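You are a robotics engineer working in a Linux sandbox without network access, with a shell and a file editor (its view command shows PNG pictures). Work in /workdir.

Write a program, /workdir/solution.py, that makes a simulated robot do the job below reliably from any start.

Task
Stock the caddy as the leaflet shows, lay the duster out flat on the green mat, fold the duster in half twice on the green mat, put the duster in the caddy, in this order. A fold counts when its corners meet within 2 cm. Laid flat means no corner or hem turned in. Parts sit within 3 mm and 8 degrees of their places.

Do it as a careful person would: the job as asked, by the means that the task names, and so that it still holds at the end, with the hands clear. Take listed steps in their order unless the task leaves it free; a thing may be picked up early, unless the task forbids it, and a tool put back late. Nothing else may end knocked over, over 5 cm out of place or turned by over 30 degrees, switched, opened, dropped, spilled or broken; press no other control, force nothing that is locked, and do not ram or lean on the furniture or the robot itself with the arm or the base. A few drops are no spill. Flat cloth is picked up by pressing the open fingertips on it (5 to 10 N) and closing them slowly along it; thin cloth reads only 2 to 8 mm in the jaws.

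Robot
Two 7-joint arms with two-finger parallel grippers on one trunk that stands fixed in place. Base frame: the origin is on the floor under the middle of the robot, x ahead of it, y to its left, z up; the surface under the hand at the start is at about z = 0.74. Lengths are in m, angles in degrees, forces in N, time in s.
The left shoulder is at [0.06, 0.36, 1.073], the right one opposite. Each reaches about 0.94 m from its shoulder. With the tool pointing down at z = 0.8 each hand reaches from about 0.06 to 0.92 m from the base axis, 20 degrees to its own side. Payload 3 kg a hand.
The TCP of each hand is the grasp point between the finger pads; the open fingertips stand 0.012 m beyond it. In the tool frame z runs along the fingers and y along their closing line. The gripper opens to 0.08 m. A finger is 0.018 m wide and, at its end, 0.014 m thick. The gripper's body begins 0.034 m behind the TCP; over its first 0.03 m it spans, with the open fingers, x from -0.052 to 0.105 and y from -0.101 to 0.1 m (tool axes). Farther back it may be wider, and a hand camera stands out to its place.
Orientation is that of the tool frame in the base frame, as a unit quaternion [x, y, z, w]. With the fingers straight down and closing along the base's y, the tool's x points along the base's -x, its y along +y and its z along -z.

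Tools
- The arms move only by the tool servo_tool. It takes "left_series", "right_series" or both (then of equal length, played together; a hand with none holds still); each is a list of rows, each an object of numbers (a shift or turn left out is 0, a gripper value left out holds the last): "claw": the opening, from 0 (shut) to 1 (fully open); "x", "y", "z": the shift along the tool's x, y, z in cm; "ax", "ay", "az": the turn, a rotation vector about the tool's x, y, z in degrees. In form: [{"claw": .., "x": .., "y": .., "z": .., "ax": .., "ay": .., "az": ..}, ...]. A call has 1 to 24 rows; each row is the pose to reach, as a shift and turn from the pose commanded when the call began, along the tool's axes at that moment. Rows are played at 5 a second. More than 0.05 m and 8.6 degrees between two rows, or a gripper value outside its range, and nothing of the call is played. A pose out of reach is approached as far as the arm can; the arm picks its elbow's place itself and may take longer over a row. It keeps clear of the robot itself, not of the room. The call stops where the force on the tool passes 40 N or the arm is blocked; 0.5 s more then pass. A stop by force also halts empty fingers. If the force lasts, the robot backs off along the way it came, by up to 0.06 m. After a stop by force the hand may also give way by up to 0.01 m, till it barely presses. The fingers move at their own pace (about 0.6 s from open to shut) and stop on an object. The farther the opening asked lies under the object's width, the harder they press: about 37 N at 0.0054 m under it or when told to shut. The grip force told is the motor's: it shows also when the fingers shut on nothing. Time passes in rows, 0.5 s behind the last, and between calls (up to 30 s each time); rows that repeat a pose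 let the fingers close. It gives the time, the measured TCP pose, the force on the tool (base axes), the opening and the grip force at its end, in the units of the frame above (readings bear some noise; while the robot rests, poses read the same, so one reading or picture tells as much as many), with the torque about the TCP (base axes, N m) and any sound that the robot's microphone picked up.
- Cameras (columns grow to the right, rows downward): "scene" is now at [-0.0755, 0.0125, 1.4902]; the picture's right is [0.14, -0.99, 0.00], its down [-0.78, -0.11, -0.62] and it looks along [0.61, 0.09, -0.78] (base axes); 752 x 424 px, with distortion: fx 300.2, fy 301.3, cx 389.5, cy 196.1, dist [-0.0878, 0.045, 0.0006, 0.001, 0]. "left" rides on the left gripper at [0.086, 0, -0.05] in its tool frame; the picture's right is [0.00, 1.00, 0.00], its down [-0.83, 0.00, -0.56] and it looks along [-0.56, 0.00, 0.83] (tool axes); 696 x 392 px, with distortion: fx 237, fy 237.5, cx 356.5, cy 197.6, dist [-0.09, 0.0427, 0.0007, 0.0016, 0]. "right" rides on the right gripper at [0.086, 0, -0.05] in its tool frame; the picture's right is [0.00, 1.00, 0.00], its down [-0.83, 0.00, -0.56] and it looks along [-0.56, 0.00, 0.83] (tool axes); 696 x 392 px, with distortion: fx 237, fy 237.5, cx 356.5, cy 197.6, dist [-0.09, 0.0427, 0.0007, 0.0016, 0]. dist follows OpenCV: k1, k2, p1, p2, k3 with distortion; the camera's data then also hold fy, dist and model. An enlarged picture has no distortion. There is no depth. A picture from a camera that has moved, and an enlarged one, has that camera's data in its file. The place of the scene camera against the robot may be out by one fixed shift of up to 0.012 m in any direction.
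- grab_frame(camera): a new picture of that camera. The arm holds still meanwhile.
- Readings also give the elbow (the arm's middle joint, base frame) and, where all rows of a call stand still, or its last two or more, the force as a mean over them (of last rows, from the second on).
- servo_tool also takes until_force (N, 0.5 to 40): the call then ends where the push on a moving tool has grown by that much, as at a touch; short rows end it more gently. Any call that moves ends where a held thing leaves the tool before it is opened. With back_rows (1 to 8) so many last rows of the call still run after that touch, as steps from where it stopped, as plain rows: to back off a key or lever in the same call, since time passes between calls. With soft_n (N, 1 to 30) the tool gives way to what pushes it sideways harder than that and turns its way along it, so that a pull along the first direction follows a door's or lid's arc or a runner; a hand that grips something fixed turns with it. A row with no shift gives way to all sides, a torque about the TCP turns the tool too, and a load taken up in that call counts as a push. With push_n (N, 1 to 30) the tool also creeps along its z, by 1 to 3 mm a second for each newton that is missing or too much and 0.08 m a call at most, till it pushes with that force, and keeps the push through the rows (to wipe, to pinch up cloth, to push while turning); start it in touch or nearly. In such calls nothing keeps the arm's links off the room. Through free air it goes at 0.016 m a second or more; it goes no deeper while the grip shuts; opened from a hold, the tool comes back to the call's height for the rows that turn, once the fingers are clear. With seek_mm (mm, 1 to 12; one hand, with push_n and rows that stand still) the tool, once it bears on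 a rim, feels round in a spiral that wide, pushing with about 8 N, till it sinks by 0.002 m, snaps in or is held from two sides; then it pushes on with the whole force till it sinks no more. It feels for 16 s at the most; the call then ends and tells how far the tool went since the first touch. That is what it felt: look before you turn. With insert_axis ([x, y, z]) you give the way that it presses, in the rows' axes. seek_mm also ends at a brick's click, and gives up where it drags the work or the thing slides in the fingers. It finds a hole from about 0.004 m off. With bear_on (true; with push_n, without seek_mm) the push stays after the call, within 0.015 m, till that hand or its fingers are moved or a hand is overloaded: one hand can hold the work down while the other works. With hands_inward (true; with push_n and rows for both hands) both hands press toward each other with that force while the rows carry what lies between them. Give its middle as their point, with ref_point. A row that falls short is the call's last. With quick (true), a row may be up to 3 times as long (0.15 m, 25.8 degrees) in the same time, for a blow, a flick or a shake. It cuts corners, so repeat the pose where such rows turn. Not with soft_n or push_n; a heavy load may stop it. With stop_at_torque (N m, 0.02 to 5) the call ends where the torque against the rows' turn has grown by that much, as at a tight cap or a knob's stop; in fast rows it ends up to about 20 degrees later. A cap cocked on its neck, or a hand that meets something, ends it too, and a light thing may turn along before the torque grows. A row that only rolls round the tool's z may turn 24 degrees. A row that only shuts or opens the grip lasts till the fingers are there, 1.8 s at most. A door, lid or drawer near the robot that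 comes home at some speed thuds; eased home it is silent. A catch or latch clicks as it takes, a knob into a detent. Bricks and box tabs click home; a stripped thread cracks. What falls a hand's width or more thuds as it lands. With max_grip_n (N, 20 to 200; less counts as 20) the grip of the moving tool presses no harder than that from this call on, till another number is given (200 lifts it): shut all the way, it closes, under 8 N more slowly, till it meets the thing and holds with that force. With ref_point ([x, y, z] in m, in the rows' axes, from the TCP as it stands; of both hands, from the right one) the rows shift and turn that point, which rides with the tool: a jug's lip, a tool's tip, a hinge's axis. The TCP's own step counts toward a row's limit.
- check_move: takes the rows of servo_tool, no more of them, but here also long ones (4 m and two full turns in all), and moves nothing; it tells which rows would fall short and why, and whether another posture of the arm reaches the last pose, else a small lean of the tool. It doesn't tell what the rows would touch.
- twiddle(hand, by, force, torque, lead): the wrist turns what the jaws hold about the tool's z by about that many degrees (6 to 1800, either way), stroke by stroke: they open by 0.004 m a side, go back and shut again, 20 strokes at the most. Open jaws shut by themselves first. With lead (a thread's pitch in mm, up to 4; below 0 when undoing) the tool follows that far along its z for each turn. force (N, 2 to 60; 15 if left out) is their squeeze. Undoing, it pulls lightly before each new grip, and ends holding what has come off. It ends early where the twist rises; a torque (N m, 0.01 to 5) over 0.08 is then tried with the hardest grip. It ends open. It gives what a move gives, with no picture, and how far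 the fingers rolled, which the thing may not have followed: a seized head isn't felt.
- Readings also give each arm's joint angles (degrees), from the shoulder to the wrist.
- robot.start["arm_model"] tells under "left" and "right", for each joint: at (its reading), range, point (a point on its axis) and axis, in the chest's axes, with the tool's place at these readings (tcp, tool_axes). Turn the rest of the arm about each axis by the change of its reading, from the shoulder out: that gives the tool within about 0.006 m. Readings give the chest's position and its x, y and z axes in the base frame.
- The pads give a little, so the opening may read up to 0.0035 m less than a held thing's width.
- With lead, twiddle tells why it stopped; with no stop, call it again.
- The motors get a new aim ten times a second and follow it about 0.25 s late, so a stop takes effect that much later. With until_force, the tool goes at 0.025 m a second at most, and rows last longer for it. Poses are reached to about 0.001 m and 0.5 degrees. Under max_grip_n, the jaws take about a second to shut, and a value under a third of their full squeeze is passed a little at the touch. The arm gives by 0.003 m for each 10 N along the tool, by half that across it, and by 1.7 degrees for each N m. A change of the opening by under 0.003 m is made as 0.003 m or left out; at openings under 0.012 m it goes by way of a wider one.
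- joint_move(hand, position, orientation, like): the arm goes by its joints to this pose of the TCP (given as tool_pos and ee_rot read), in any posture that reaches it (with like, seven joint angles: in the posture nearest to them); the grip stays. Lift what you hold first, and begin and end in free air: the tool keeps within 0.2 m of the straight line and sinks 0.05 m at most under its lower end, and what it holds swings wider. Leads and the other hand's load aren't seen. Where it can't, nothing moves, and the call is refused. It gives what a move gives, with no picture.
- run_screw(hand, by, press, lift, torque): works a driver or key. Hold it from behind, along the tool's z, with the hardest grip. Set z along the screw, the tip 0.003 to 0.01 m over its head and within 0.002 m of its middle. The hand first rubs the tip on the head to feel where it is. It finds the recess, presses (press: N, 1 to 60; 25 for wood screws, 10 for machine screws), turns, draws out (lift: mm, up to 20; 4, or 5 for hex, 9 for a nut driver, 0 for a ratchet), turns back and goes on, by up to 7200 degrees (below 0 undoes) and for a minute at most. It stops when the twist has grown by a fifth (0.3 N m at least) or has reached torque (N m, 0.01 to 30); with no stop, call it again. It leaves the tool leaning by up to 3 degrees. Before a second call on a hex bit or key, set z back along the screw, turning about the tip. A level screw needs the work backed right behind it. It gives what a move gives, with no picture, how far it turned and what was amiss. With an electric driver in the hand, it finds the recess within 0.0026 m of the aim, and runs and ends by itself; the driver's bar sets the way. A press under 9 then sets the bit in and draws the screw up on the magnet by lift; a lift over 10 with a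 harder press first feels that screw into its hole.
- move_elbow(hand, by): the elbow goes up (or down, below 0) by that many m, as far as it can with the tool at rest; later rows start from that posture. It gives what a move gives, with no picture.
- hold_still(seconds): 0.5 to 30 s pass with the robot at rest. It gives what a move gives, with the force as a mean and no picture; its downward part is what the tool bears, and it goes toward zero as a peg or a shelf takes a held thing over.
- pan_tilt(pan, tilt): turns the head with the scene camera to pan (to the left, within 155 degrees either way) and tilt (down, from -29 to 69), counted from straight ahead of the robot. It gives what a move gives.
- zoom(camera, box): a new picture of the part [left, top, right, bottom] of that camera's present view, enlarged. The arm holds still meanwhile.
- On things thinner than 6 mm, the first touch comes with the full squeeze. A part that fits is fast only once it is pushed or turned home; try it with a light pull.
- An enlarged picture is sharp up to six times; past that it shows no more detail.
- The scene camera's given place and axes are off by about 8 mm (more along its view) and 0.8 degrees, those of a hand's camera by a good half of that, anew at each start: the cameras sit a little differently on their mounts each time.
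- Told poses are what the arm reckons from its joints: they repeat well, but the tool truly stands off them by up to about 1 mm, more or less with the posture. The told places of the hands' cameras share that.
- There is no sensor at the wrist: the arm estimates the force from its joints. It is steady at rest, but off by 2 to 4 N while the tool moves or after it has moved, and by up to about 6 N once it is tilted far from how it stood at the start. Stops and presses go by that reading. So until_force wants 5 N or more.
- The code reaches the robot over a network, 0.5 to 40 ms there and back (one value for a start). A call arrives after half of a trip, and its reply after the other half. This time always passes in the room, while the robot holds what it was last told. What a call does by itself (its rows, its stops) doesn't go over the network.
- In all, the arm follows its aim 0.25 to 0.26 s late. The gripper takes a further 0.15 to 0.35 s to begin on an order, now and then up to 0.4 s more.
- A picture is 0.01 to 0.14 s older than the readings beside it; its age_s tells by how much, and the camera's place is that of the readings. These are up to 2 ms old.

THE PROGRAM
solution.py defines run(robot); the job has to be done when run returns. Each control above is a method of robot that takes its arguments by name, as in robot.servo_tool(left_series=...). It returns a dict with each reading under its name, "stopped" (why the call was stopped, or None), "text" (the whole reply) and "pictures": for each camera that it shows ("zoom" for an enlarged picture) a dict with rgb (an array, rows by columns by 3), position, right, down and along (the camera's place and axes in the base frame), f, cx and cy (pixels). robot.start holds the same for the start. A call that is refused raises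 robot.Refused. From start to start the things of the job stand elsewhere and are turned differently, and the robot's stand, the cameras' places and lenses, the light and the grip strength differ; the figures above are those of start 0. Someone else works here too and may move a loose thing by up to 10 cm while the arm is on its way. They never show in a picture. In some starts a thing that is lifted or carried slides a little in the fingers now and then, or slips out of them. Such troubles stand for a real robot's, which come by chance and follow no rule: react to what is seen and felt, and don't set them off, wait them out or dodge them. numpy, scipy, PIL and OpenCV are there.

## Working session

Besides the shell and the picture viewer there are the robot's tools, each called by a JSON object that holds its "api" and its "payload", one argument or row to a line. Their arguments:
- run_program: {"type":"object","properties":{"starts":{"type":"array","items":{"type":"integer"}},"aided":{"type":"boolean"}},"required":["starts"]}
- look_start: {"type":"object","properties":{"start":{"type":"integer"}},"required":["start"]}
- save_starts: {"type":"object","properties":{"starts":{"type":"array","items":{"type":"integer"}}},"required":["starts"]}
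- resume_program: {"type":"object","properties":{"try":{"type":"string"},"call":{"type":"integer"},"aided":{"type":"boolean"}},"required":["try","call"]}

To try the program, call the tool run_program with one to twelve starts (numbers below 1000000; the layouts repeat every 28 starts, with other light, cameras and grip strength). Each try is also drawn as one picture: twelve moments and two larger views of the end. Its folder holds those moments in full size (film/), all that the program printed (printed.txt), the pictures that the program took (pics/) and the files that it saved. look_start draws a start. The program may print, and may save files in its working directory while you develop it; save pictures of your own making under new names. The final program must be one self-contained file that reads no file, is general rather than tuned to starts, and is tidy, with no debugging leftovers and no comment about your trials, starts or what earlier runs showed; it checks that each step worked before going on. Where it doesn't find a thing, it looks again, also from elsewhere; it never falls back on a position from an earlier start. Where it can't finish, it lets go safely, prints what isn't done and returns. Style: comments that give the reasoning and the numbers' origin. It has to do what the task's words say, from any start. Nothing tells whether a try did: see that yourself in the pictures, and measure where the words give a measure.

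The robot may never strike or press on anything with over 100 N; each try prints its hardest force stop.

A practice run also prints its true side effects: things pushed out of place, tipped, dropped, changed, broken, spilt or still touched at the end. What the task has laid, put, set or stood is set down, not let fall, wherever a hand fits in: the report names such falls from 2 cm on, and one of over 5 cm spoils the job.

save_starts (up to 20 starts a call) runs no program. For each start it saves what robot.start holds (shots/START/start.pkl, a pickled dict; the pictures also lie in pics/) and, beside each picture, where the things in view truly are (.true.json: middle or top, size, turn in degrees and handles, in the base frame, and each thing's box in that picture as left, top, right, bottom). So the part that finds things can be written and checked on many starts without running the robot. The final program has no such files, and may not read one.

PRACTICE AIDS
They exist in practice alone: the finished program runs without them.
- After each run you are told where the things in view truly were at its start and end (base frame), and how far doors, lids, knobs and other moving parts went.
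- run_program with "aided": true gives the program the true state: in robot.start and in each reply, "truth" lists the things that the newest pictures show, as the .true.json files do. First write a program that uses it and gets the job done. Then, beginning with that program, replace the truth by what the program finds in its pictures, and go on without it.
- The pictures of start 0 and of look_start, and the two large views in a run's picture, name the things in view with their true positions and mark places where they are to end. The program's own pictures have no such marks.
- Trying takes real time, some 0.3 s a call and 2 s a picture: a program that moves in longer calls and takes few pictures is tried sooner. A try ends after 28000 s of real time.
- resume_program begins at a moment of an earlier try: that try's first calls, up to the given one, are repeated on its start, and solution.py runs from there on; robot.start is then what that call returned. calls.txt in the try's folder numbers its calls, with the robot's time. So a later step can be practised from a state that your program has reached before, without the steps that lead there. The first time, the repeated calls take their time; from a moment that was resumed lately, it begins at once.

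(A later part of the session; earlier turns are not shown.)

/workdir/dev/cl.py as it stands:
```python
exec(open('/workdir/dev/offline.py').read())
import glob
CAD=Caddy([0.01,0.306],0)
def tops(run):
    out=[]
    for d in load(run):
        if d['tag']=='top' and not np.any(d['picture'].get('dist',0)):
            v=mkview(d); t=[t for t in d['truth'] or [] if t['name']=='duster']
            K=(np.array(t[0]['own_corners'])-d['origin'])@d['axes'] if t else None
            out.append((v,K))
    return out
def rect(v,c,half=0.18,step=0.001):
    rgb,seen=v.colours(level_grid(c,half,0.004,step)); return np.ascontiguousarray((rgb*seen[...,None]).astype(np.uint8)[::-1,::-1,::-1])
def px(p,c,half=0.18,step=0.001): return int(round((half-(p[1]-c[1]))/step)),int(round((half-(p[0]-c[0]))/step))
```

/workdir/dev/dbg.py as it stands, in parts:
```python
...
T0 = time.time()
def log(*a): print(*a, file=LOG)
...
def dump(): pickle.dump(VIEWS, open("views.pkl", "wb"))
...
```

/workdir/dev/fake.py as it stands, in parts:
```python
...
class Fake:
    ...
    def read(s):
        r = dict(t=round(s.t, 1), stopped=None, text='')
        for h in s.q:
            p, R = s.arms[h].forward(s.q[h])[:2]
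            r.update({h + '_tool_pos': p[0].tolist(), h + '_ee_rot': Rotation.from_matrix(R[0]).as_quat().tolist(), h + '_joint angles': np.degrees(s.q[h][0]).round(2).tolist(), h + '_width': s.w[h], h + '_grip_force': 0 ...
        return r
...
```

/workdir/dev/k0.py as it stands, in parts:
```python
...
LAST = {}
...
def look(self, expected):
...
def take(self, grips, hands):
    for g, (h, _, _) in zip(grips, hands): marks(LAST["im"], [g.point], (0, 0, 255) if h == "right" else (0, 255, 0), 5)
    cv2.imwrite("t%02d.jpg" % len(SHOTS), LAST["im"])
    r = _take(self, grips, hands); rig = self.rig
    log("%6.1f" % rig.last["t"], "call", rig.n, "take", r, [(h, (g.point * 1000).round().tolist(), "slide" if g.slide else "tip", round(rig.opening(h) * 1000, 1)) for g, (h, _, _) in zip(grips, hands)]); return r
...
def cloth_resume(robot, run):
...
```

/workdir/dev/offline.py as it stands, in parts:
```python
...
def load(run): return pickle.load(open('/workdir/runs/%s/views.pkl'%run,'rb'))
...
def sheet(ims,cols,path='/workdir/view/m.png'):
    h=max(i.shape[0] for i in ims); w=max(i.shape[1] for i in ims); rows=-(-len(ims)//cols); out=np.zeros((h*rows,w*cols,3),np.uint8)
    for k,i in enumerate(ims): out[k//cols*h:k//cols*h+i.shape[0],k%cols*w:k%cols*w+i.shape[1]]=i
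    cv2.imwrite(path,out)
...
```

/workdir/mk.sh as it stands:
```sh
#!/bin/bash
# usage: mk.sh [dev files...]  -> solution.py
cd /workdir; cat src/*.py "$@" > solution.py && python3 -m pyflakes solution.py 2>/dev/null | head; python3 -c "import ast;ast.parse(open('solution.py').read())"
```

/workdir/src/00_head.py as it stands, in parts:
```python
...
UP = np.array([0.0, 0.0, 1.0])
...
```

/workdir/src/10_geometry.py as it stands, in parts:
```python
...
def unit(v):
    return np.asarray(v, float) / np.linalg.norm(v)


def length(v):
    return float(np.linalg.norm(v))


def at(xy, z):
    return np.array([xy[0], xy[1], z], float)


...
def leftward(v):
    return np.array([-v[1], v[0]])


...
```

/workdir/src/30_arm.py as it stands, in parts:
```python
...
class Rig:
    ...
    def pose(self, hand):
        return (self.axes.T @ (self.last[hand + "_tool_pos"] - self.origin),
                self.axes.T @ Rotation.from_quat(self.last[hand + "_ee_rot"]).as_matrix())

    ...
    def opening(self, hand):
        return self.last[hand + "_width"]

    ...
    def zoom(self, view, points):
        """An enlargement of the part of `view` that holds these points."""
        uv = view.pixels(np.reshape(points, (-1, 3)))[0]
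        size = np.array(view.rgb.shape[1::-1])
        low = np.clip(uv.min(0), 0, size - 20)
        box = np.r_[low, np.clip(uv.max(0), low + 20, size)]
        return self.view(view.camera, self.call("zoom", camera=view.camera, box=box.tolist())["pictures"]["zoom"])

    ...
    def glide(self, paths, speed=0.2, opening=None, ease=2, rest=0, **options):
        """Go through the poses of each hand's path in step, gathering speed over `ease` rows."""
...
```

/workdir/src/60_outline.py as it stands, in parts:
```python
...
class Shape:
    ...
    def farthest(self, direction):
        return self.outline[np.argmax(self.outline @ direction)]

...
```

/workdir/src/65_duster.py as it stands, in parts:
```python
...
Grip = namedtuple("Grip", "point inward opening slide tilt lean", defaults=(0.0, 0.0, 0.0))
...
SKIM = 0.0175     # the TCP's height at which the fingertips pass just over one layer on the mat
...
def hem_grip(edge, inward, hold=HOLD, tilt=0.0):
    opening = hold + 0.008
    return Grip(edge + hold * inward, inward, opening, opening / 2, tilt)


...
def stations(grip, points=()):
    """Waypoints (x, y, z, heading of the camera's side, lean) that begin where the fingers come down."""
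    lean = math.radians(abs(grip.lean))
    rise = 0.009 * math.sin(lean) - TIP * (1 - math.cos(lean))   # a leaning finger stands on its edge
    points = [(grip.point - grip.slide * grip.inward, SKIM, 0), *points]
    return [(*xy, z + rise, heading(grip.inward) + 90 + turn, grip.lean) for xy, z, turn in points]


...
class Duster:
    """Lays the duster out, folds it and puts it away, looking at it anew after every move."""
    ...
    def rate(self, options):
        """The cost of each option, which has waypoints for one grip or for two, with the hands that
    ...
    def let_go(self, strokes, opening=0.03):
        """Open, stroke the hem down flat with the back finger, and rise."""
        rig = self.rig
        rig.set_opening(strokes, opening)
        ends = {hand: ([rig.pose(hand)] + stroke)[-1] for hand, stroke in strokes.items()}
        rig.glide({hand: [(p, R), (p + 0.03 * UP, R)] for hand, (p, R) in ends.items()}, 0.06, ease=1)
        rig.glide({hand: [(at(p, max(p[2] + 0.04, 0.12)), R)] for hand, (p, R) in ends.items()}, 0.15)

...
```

View /workdir/view/m.png

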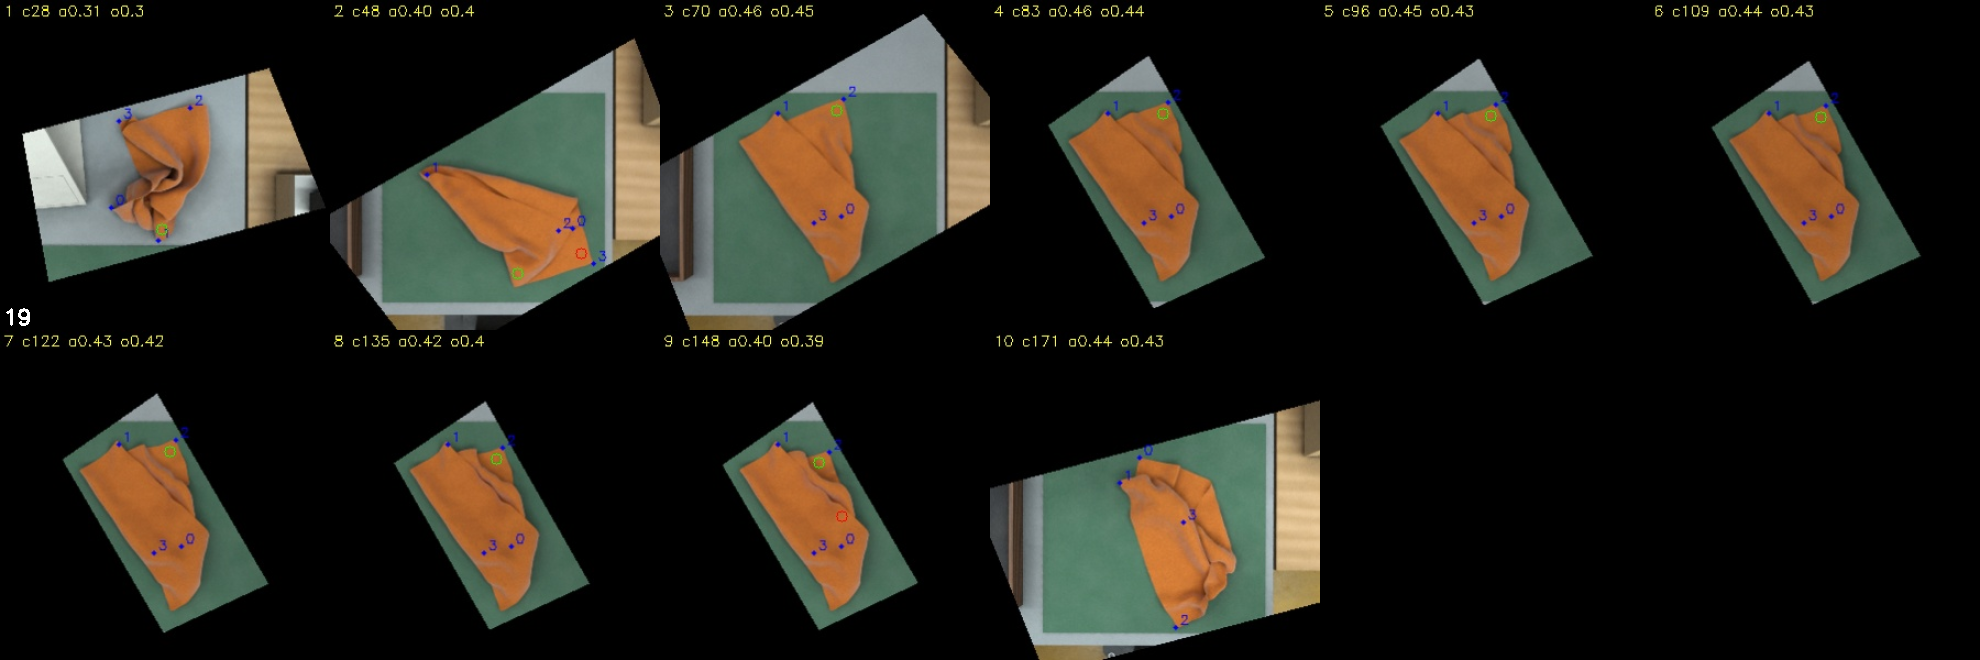

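```bash
cd /workdir && grep -H "LOOK area 0.9" runs/02[5-7]*/log.txt | cut -c1-200; ls runs/027_start*/setup.pkl runs/02[56]*/setup.pkl 2>/dev/null; cat dev/k1.py; cat dev/offline.py
```

```text
runs/027_start19/log.txt: 389.4 call 164 LOOK area 0.995 mid [-22.  32.] sides [240. 251. 253. 240.] short [17.  4.  4. 10.] real 551
runs/027_start0/setup.pkl
runs/027_start1/setup.pkl
runs/027_start14/setup.pkl
runs/027_start19/setup.pkl
runs/027_start2/setup.pkl
runs/027_start4/setup.pkl
runs/027_start7/setup.pkl
runs/027_start8/setup.pkl
def run(robot):
    try:
        rig, s = cloth_setup(robot); d = Duster(rig, s); d.look([0.28, -0.02])
        for _ in range(7):
            if d.lies_flat(): break
            d.spread()
        if d.lies_flat():
            log("FLAT"); d.fold_first(); log("FOLD1"); d.fold_second(); log("FOLD2")
    except Unfinished as e: log("UNFINISHED", e); print(e)
    finally: dump(); log("real %.0f" % (time.time() - T0))
import sys,pickle,os; sys.path[:0]=['/workdir','/workdir/dev']
os.chdir('/tmp'); import solution as S; os.chdir('/workdir')
import numpy as np, cv2
from solution import *
def truth_frame(n):
    import json,glob
    for f in glob.glob('/workdir/shots/%d/pics/*.true.json'%(n%28)):
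        for t in json.load(open(f))['things']:
            if t['name']=='green mat': return np.array(t['top'])-[0,0,0.002], spin(t['yaw']-90)
def load(run): return pickle.load(open('/workdir/runs/%s/views.pkl'%run,'rb'))
def mkview(d,frame=None,mount=None,grey=None):
    o,A=frame or (d['origin'],d['axes']); p=d['picture']
    pos=A.T@(p['position']-o); ax=A.T@np.stack([p[k] for k in('right','down','along')],1)
    if d['camera'] in HANDS:
        m=d['mounts'][d['camera']] if mount is None else mount
        pos,ax=pos+ax@m[:3],ax@Rotation.from_rotvec(m[3:]).as_matrix()
    return View(d['camera'],p,pos,ax,np.array(grey if grey is not None else d.get('grey',[135.,142,145])),d['last'].get(d['camera']+'_width',0))
def bgr(v): return np.ascontiguousarray(np.clip(v.rgb if hasattr(v,'rgb') else v,0,255).astype(np.uint8)[:,:,::-1])
def dots(im,v,P,col=(0,0,255),r=1,k=1):
    for u in v.pixels(np.reshape(P,(-1,3)))[0]:
        if abs(u).max()<5000: cv2.circle(im,(int((u[0]+.5)*k*16-8),int((u[1]+.5)*k*16-8)),r*16,col,-1,cv2.LINE_AA,4)
def sheet(ims,cols,path='/workdir/view/m.png'):
    h=max(i.shape[0] for i in ims); w=max(i.shape[1] for i in ims); rows=-(-len(ims)//cols); out=np.zeros((h*rows,w*cols,3),np.uint8)
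    for k,i in enumerate(ims): out[k//cols*h:k//cols*h+i.shape[0],k%cols*w:k%cols*w+i.shape[1]]=i
    cv2.imwrite(path,out)
def label(im,t): cv2.putText(im,str(t),(3,14),0,0.45,(0,0,0),3); cv2.putText(im,str(t),(3,14),0,0.45,(0,255,255),1); return im
```

```bash
cd /workdir && cat > dev/k3.py <<'E'
def closeup(rig, hand, tag):
    v = rig.look(hand); p, R = rig.pose(hand)
    z = rig.zoom(v, [p + R @ [x, y, h] for x in (-0.02, 0.025) for y in (-0.04, 0.04) for h in (-0.012, 0.014)])
    im = np.ascontiguousarray(z.rgb.astype(np.uint8)[:, :, ::-1]); s = 400 / im.shape[1]; im = cv2.resize(im, None, fx=s, fy=s, interpolation=cv2.INTER_AREA)
    cv2.putText(im, tag, (3, 14), 0, .45, (0, 0, 0), 3); cv2.putText(im, tag, (3, 14), 0, .45, (0, 255, 255), 1); CL.append(im); cv2.imwrite("c%02d.jpg" % len(CL), im)
CL = []
def run(robot):
    try:
        rig, s = cloth_resume(robot, "027_start19"); d = Duster(rig, s); d.look([0, 0])
        for kind in "ABCD":
            for k in range(4):
                K = LAST["K"][:, :2]; sh = d.shape
                tip = sh.farthest(unit(K[k] - K.mean(0))); bis = unit(K.mean(0) - K[k]); along = unit(K[k - 3] - K[k]); inward = leftward(along) * np.sign(leftward(along) @ bis)
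                g = {"A": hem_grip(tip, bis), "B": hem_grip(tip, bis, 0.032, 1.5), "C": hem_grip(tip + 0.014 * along, inward, 0.02, 1.5), "D": Grip(tip + 0.028 * bis, leftward(bis), 0.036)}[kind]
                cost, picks = d.rate([[stations(g)]]); hands = picks[0]; hand = hands[0][0]
                if cost[0] > 8: log("skip", kind, k); continue
                ok = d.take([g], hands); w = rig.opening(hand); z = rig.pose(hand)[0][2]
                if ok:
                    closeup(rig, hand, "%s%d w %.1f" % (kind, k, 1000 * w)); p, R = rig.pose(hand)
                    st = rig.glide({hand: [(p + 0.03 * UP + at(0.01 * bis, 0), R)]}, 0.05); w2 = rig.opening(hand); closeup(rig, hand, "up w %.1f" % (1000 * w2))
                    out = -g.inward if g.slide else -bis
                    rig.glide({hand: [(at(p + at(0.002 * out, 0), SKIM), R)]}, 0.05)
                    d.let_go({hand: [(at(p + at(0.028 * out, 0), SKIM), R)]})
                log("RESULT", kind, k, hand, ok, "tip-true %.1f" % (1000 * length(tip - K[k])), "w %.1f z %.1f" % (1000 * w, 1000 * z), ok and "after lift %.1f" % (1000 * w2))
                if k % 2: d.look([0, 0])
    except Unfinished as e: log("UNFINISHED", e); print(e)
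    finally: dump(); log("real %.0f" % (time.time() - T0))
E
./mk.sh dev/dbg.py dev/k0.py dev/k3.py; sed -n 160,166p runs/027_start19/calls.txt | cut -c1-120
```

```text
160 382.1 s servo_tool
161 387.1 s servo_tool
162 389.4 s servo_tool
163 389.4 s grab_frame
164 389.5 s zoom
```

{"api": "resume_program", "payload": {
  "try": "027_start19",
  "call": 164,
  "aided": true
}}

```text
start 19: the program ran to its end; ended at 741 s after 238 calls; force stops 4, the hardest at 40 N; side effects: none; picture: runs/030_start19/film.png
truly, at the start (base frame, m): graphite tube middle [0.336, 0.491, 0.767], turned 106.0 degrees; brass slide middle [0.295, 0.487, 0.77], turned -102.0 degrees; fret oil bottle middle [0.402, 0.472, 0.777], turned -80.0 degrees; string wax stick middle [0.291, 0.407, 0.774], turned 44.0 degrees; guitar polish bottle middle [0.559, 0.482, 0.785], turned -117.0 degrees; soundhole humidifier middle [0.456, 0.477, 0.777], turned -139.0 degrees; duster middle [0.705, -0.035, 0.756], its own corners [[0.654, 0.038, 0.741], [0.603, -0.033, 0.747], [0.806, -0.081, 0.741], [0.785, 0.028, 0.742]], 30% lying open; green mat top [0.437, 0.017, 0.742], turned 90.0 degrees; caddy top [0.422, 0.323, 0.746], turned 90.0 degrees; caddy middle [0.447, 0.323, 0.755], turned -90.0 degrees; thumb nut middle [0.585, -0.36, 0.886], turned -90.0 degrees; burnt valve middle [0.585, -0.322, 0.829], turned -90.0 degrees; retainer bar middle [0.585, -0.36, 0.874], turned -90.0 degrees; leaflet middle [0.737, 0.294, 0.873], turned -85.0 degrees; pickup cover middle [0.417, 0.668, 0.751], turned -90.0 degrees; pole piece middle [0.547, 0.644, 0.76], turned -90.0 degrees
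truly, at the end (base frame, m): graphite tube middle [0.336, 0.491, 0.767], turned 106.0 degrees; brass slide middle [0.295, 0.487, 0.77], turned -102.0 degrees; fret oil bottle middle [0.402, 0.472, 0.777], turned -80.0 degrees; string wax stick middle [0.291, 0.407, 0.774], turned 44.0 degrees; guitar polish bottle middle [0.559, 0.482, 0.785], turned -117.0 degrees; soundhole humidifier middle [0.456, 0.477, 0.777], turned -139.0 degrees; duster middle [0.416, 0.04, 0.745], its own corners [[0.305, -0.083, 0.76], [0.514, -0.052, 0.743], [0.533, 0.174, 0.751], [0.3, 0.146, 0.759]], 89% lying open; green mat top [0.437, 0.017, 0.742], turned 90.0 degrees; caddy top [0.422, 0.323, 0.746], turned 90.0 degrees; leaflet middle [0.737, 0.294, 0.873], turned -85.0 degrees; caddy middle [0.447, 0.323, 0.755], turned -90.0 degrees; burnt valve middle [0.585, -0.322, 0.829], turned -90.0 degrees; scrap tray middle [0.487, -0.635, 0.756], turned -90.0 degrees; thumb nut middle [0.585, -0.36, 0.886], turned -90.0 degrees; small pickup ring middle [0.487, -0.85, 0.757], turned 0.0 degrees
```

```bash
cd /workdir && grep -E "RESULT|skip|call .* servo|LOOK|MOVED" runs/030_start19/log.txt | cut -c1-420; python3 - <<'E'
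import cv2,glob,numpy as np
ims=[cv2.imread(f) for f in sorted(glob.glob('/workdir/runs/030_start19/c[0-9]*.jpg'))]
ims=[cv2.resize(i,(330,int(330*i.shape[0]/i.shape[1]))) for i in ims]
h=max(i.shape[0] for i in ims); c=6; r=-(-len(ims)//c); out=np.zeros((h*r+220,330*c,3),np.uint8)
for k,i in enumerate(ims): out[k//c*h:k//c*h+i.shape[0],k%c*330:k%c*330+330]=i
for k,f in enumerate(sorted(glob.glob('/workdir/runs/030_start19/t[0-9]*.jpg'))[:9]): out[-220:,k*220:k*220+220]=cv2.resize(cv2.imread(f),(220,220))
cv2.imwrite('/workdir/view/m.png',out); print(out.shape)
E
```

```text
 392.8 call 4 LOOK area 0.994 mid [-21.  33.] sides [239. 252. 253. 241.] short [17.  4.  3.  9.] real 386
RESULT A 0 left True tip-true 1.5 w 1.4 z 16.0 after lift 1.4
RESULT A 1 left True tip-true 1.6 w 1.7 z 16.5 after lift 1.7
 441.9 call 39 LOOK area 0.994 mid [-23.  35.] sides [246. 239. 254. 240.] short [12. 14.  4.  9.] real 447
skip A 2
RESULT A 3 right True tip-true 10.3 w 1.7 z 15.6 after lift 1.7
 474.6 call 60 LOOK area 0.996 mid [-24.  34.] sides [247. 238. 253. 240.] short [12. 14.  4.  8.] real 481
RESULT B 0 left True tip-true 3.7 w 1.9 z 15.8 after lift 1.9
RESULT B 1 left True tip-true 10.1 w 2.4 z 15.8 after lift 2.4
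 528.5 call 97 LOOK area 1.010 mid [-22.  32.] sides [213. 257. 252. 243.] short [10. 40.  4.  7.] real 539
skip B 2
RESULT B 3 right True tip-true 9.0 w 1.9 z 15.3 after lift 1.9
 560.8 call 118 LOOK area 0.994 mid [-21.  30.] sides [214. 255. 246. 239.] short [10. 40.  4. 10.] real 570
   call 125 servo_tool | left joints allow a turn about the tool's z of: [320.0, -100.0] stops so far: 3, the hardest at 40 N stopped in row 3 (left hand): the force on the tool changed by as much as was asked; the commanded pose now lies on the row's line, as far along as the tool got [('left', [-129.0, -88.0, 24.0], [1.0, -0.0, 1.0])]
RESULT C 0 left True tip-true 3.0 w 1.9 z 16.6 after lift 1.9
RESULT C 1 left True tip-true 26.3 w 2.4 z 16.1 after lift 2.4
 617.4 call 155 LOOK area 0.975 mid [-20.  27.] sides [210. 254. 248. 244.] short [13. 33.  4. 14.] real 631
skip C 2
RESULT C 3 right True tip-true 5.7 w 9.1 z 15.5 after lift 8.9
 649.1 call 176 LOOK area 0.966 mid [-22.  28.] sides [209. 254. 245. 243.] short [10. 34.  5. 14.] real 662
RESULT D 0 left True tip-true 1.6 w 2.2 z 15.9 after lift 2.2
RESULT D 1 left False tip-true 29.3 w 30.0 z 118.8 False
 697.1 call 208 LOOK area 0.934 mid [-21.  25.] sides [210. 244. 253. 229.] short [10. 36.  4. 18.] real 709
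RESULT D 2 left True tip-true 0.8 w 2.2 z 14.9 after lift 2.2
   call 232 servo_tool | left joints allow a turn about the tool's z of: [170.0, -170.0] stops so far: 4, the hardest at 40 N stopped in row 2 (left hand): the force on the tool passed its limit at 40 N (the readings are from after the stop); the commanded pose is now the measured one [('left', [-131.0, 108.0, 15.0], [-1.0, -1.0, 3.0])]
RESULT D 3 left False tip-true 8.2 w 30.0 z 120.3 False
 741.4 call 238 LOOK area 0.936 mid [-22.  27.] sides [214. 251. 243. 236.] short [ 3. 33.  1. 19.] real 755
(956, 1980, 3)
```

View /workdir/view/m.png

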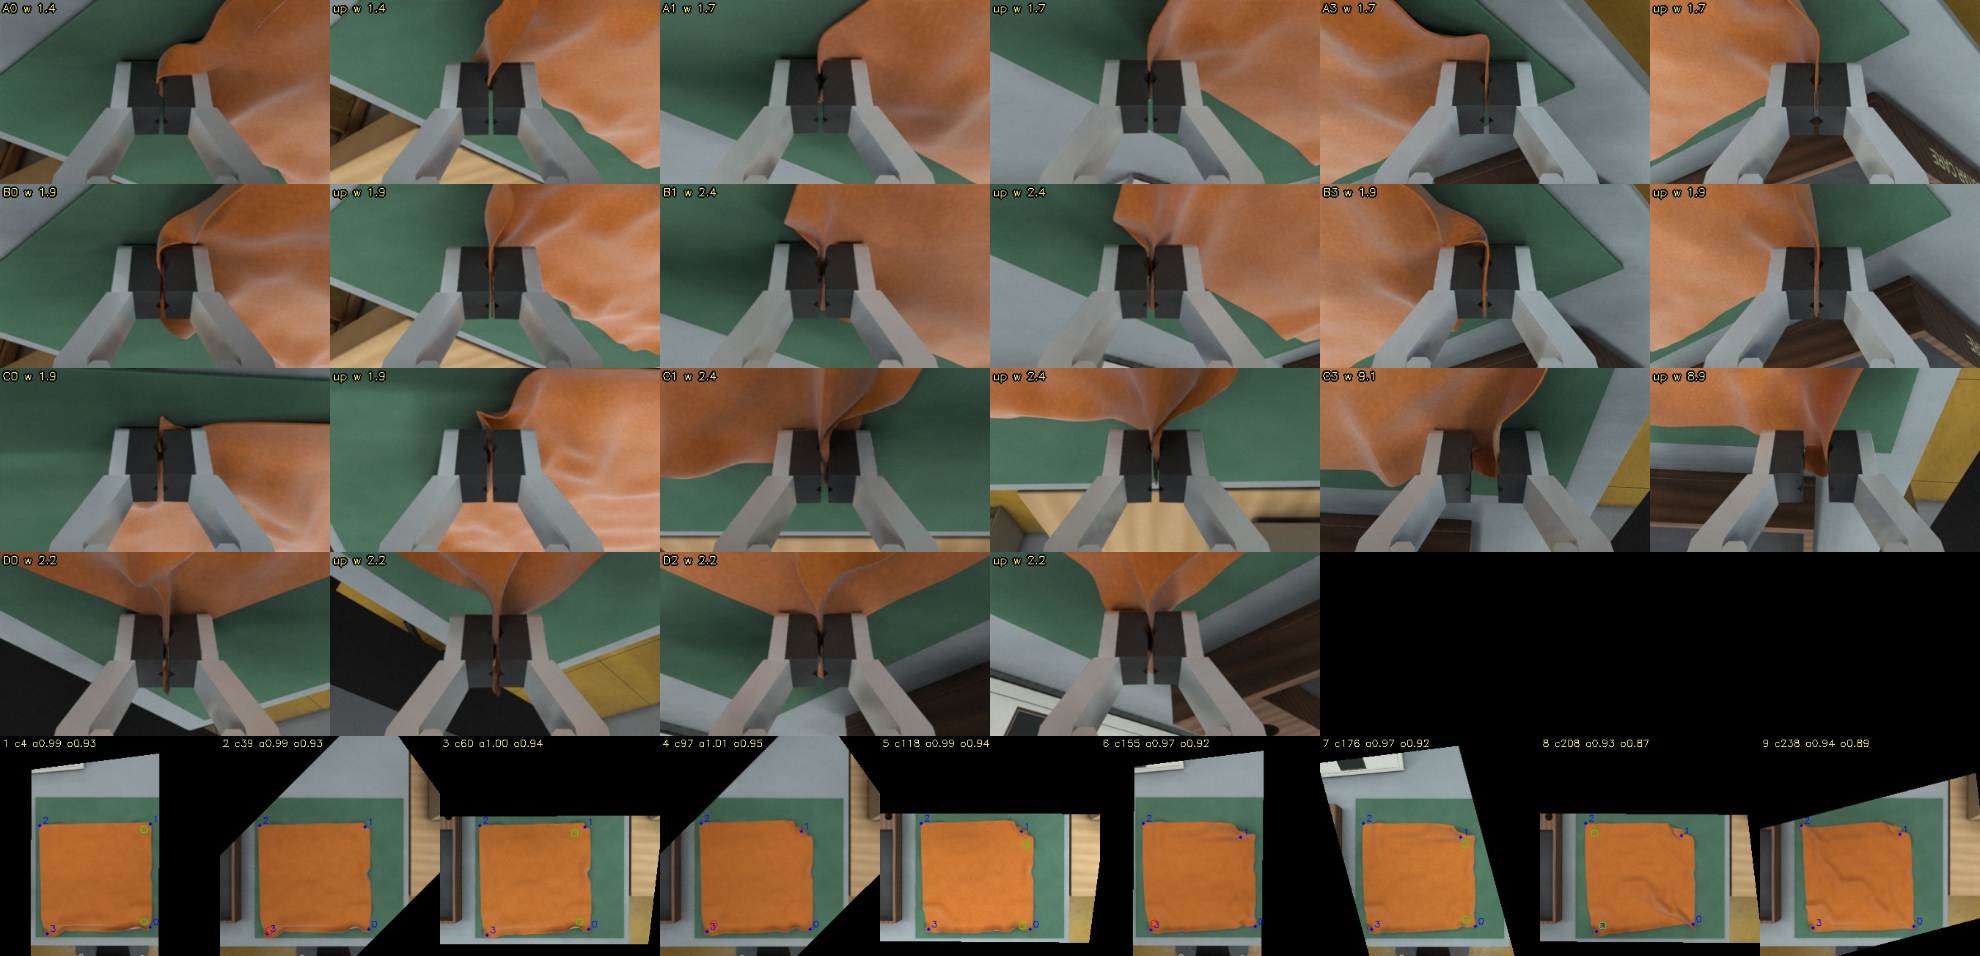

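```bash
cd /workdir && grep -H "40 N" runs/027_start*/log.txt | cut -c1-330 | head -12; python3 - <<'E'
exec(open('/workdir/dev/offline.py').read())
for d in load('030_start19'):
    if d['tag']=='hover':
        h=d['camera']; p=(np.array(d['last'][h+'_tool_pos'])-d['origin'])@d['axes']
        print(h,(p*1000).round(),d['last'][h+'_joint angles'],d['last'][h+'_ft_force'])
s=pickle.load(open('/workdir/shots/19/start.pkl','rb')); print(s['arm_model']['left']['range'])
E
```

```text
left [-133.  -88.   82.] [17.6, 24.5, 39.0, 136.1, -33.7, 28.6, 41.6] [0.7, 0.8, 0.9]
left [ 97. -88.  83.] [25.1, 37.4, 18.0, 105.7, -16.8, 39.6, 98.0] [0.3, -0.3, 1.4]
right [-153.  145.   82.] [23.4, 36.3, 42.5, 120.5, -40.4, 38.4, 44.1] [-0.6, -0.6, 1.3]
left [-137.  -82.   84.] [27.4, 20.5, 30.2, 138.0, -25.8, 27.0, 36.3] [1.4, -1.1, 1.1]
left [ 93. -70.  83.] [31.4, 34.5, 10.1, 108.8, -9.3, 38.7, 93.6] [-0.1, 0.7, 1.8]
right [-143.  141.   84.] [24.8, 35.1, 40.5, 120.3, -39.1, 38.9, 43.8] [0.2, -0.5, 0.3]
left [-130.  -88.   83.] [35.1, 20.4, 22.9, 136.2, -18.3, 27.6, 78.7] [0.3, -0.2, 0.0]
left [ 65. -82.  83.] [11.7, 38.2, 33.1, 110.7, -29.8, 41.1, -32.0] [1.1, 0.3, 1.9]
right [-140.  124.   83.] [24.7, 32.2, 38.6, 124.0, -38.0, 35.3, -1.1] [-0.7, -2.3, 0.6]
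left [-119.  -83.   82.] [26.2, 21.7, 29.4, 136.7, -24.1, 26.1, -53.6] [-0.2, -1.1, 1.8]
left [ 53. -81.  82.] [5.1, 40.2, 40.5, 112.7, -39.0, 41.9, -156.1] [-0.3, 0.3, 1.2]
left [ 79. 125.  83.] [-92.6, -38.2, 122.0, 131.8, 54.5, 39.6, 32.6] [0.1, -1.6, 2.0]
left [-130.  108.   82.] [-61.7, -5.5, 111.5, 165.6, 23.5, 13.0, -11.5] [0.4, -0.1, 0.4]
[[-164.0, 164.0], [-99.0, 99.0], [-164.0, 164.0], [6.0, 174.0], [-164.0, 164.0], [-33.0, 179.0], [-209.0, 119.0]]
```

```bash
cd /workdir && grep "truth" runs/030_start19/log.txt | cut -c1-170; python3 - <<'E'
exec(open('/workdir/dev/cl.py').read())
T=tops('030_start19'); ims=[]
for i in (0,2,4):
    v,K=T[i]; ims.append(rect(v,[-0.02,0.03],0.16,0.0005))
sheet(ims,3)
E
```

```text
        truth open 0.93 top 0.022 [[-135, -92, 9], [100, -92, 3], [95, 160, 3], [-152, 142, 22]] gaps [235, 341, 252, 234, 343, 248]
        truth open 0.93 top 0.021 [[-141, -89, 16], [92, -80, 3], [95, 160, 3], [-152, 142, 21]] gaps [233, 344, 240, 231, 329, 248]
        truth open 0.94 top 0.018 [[-141, -89, 16], [92, -80, 3], [95, 160, 3], [-154, 143, 18]] gaps [233, 344, 240, 232, 331, 250]
        truth open 0.95 top 0.018 [[-140, -93, 16], [83, -73, 2], [101, 156, 3], [-147, 142, 18]] gaps [224, 347, 229, 235, 314, 248]
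        truth open 0.94 top 0.018 [[-140, -93, 16], [83, -73, 2], [101, 156, 3], [-141, 140, 18]] gaps [224, 347, 229, 233, 308, 243]
        truth open 0.92 top 0.023 [[-134, -104, 11], [70, -71, 2], [101, 151, 3], [-143, 134, 19]] gaps [207, 347, 224, 238, 295, 245]
        truth open 0.92 top 0.023 [[-134, -104, 11], [70, -71, 2], [101, 151, 3], [-141, 133, 19]] gaps [207, 347, 224, 237, 293, 243]
        truth open 0.87 top 0.024 [[-128, -99, 24], [72, -73, 3], [100, 146, 3], [-146, 121, 19]] gaps [202, 336, 220, 220, 291, 247]
        truth open 0.89 top 0.020 [[-133, -100, 20], [76, -70, 3], [95, 156, 11], [-138, 129, 19]] gaps [211, 343, 226, 229, 291, 234]
```

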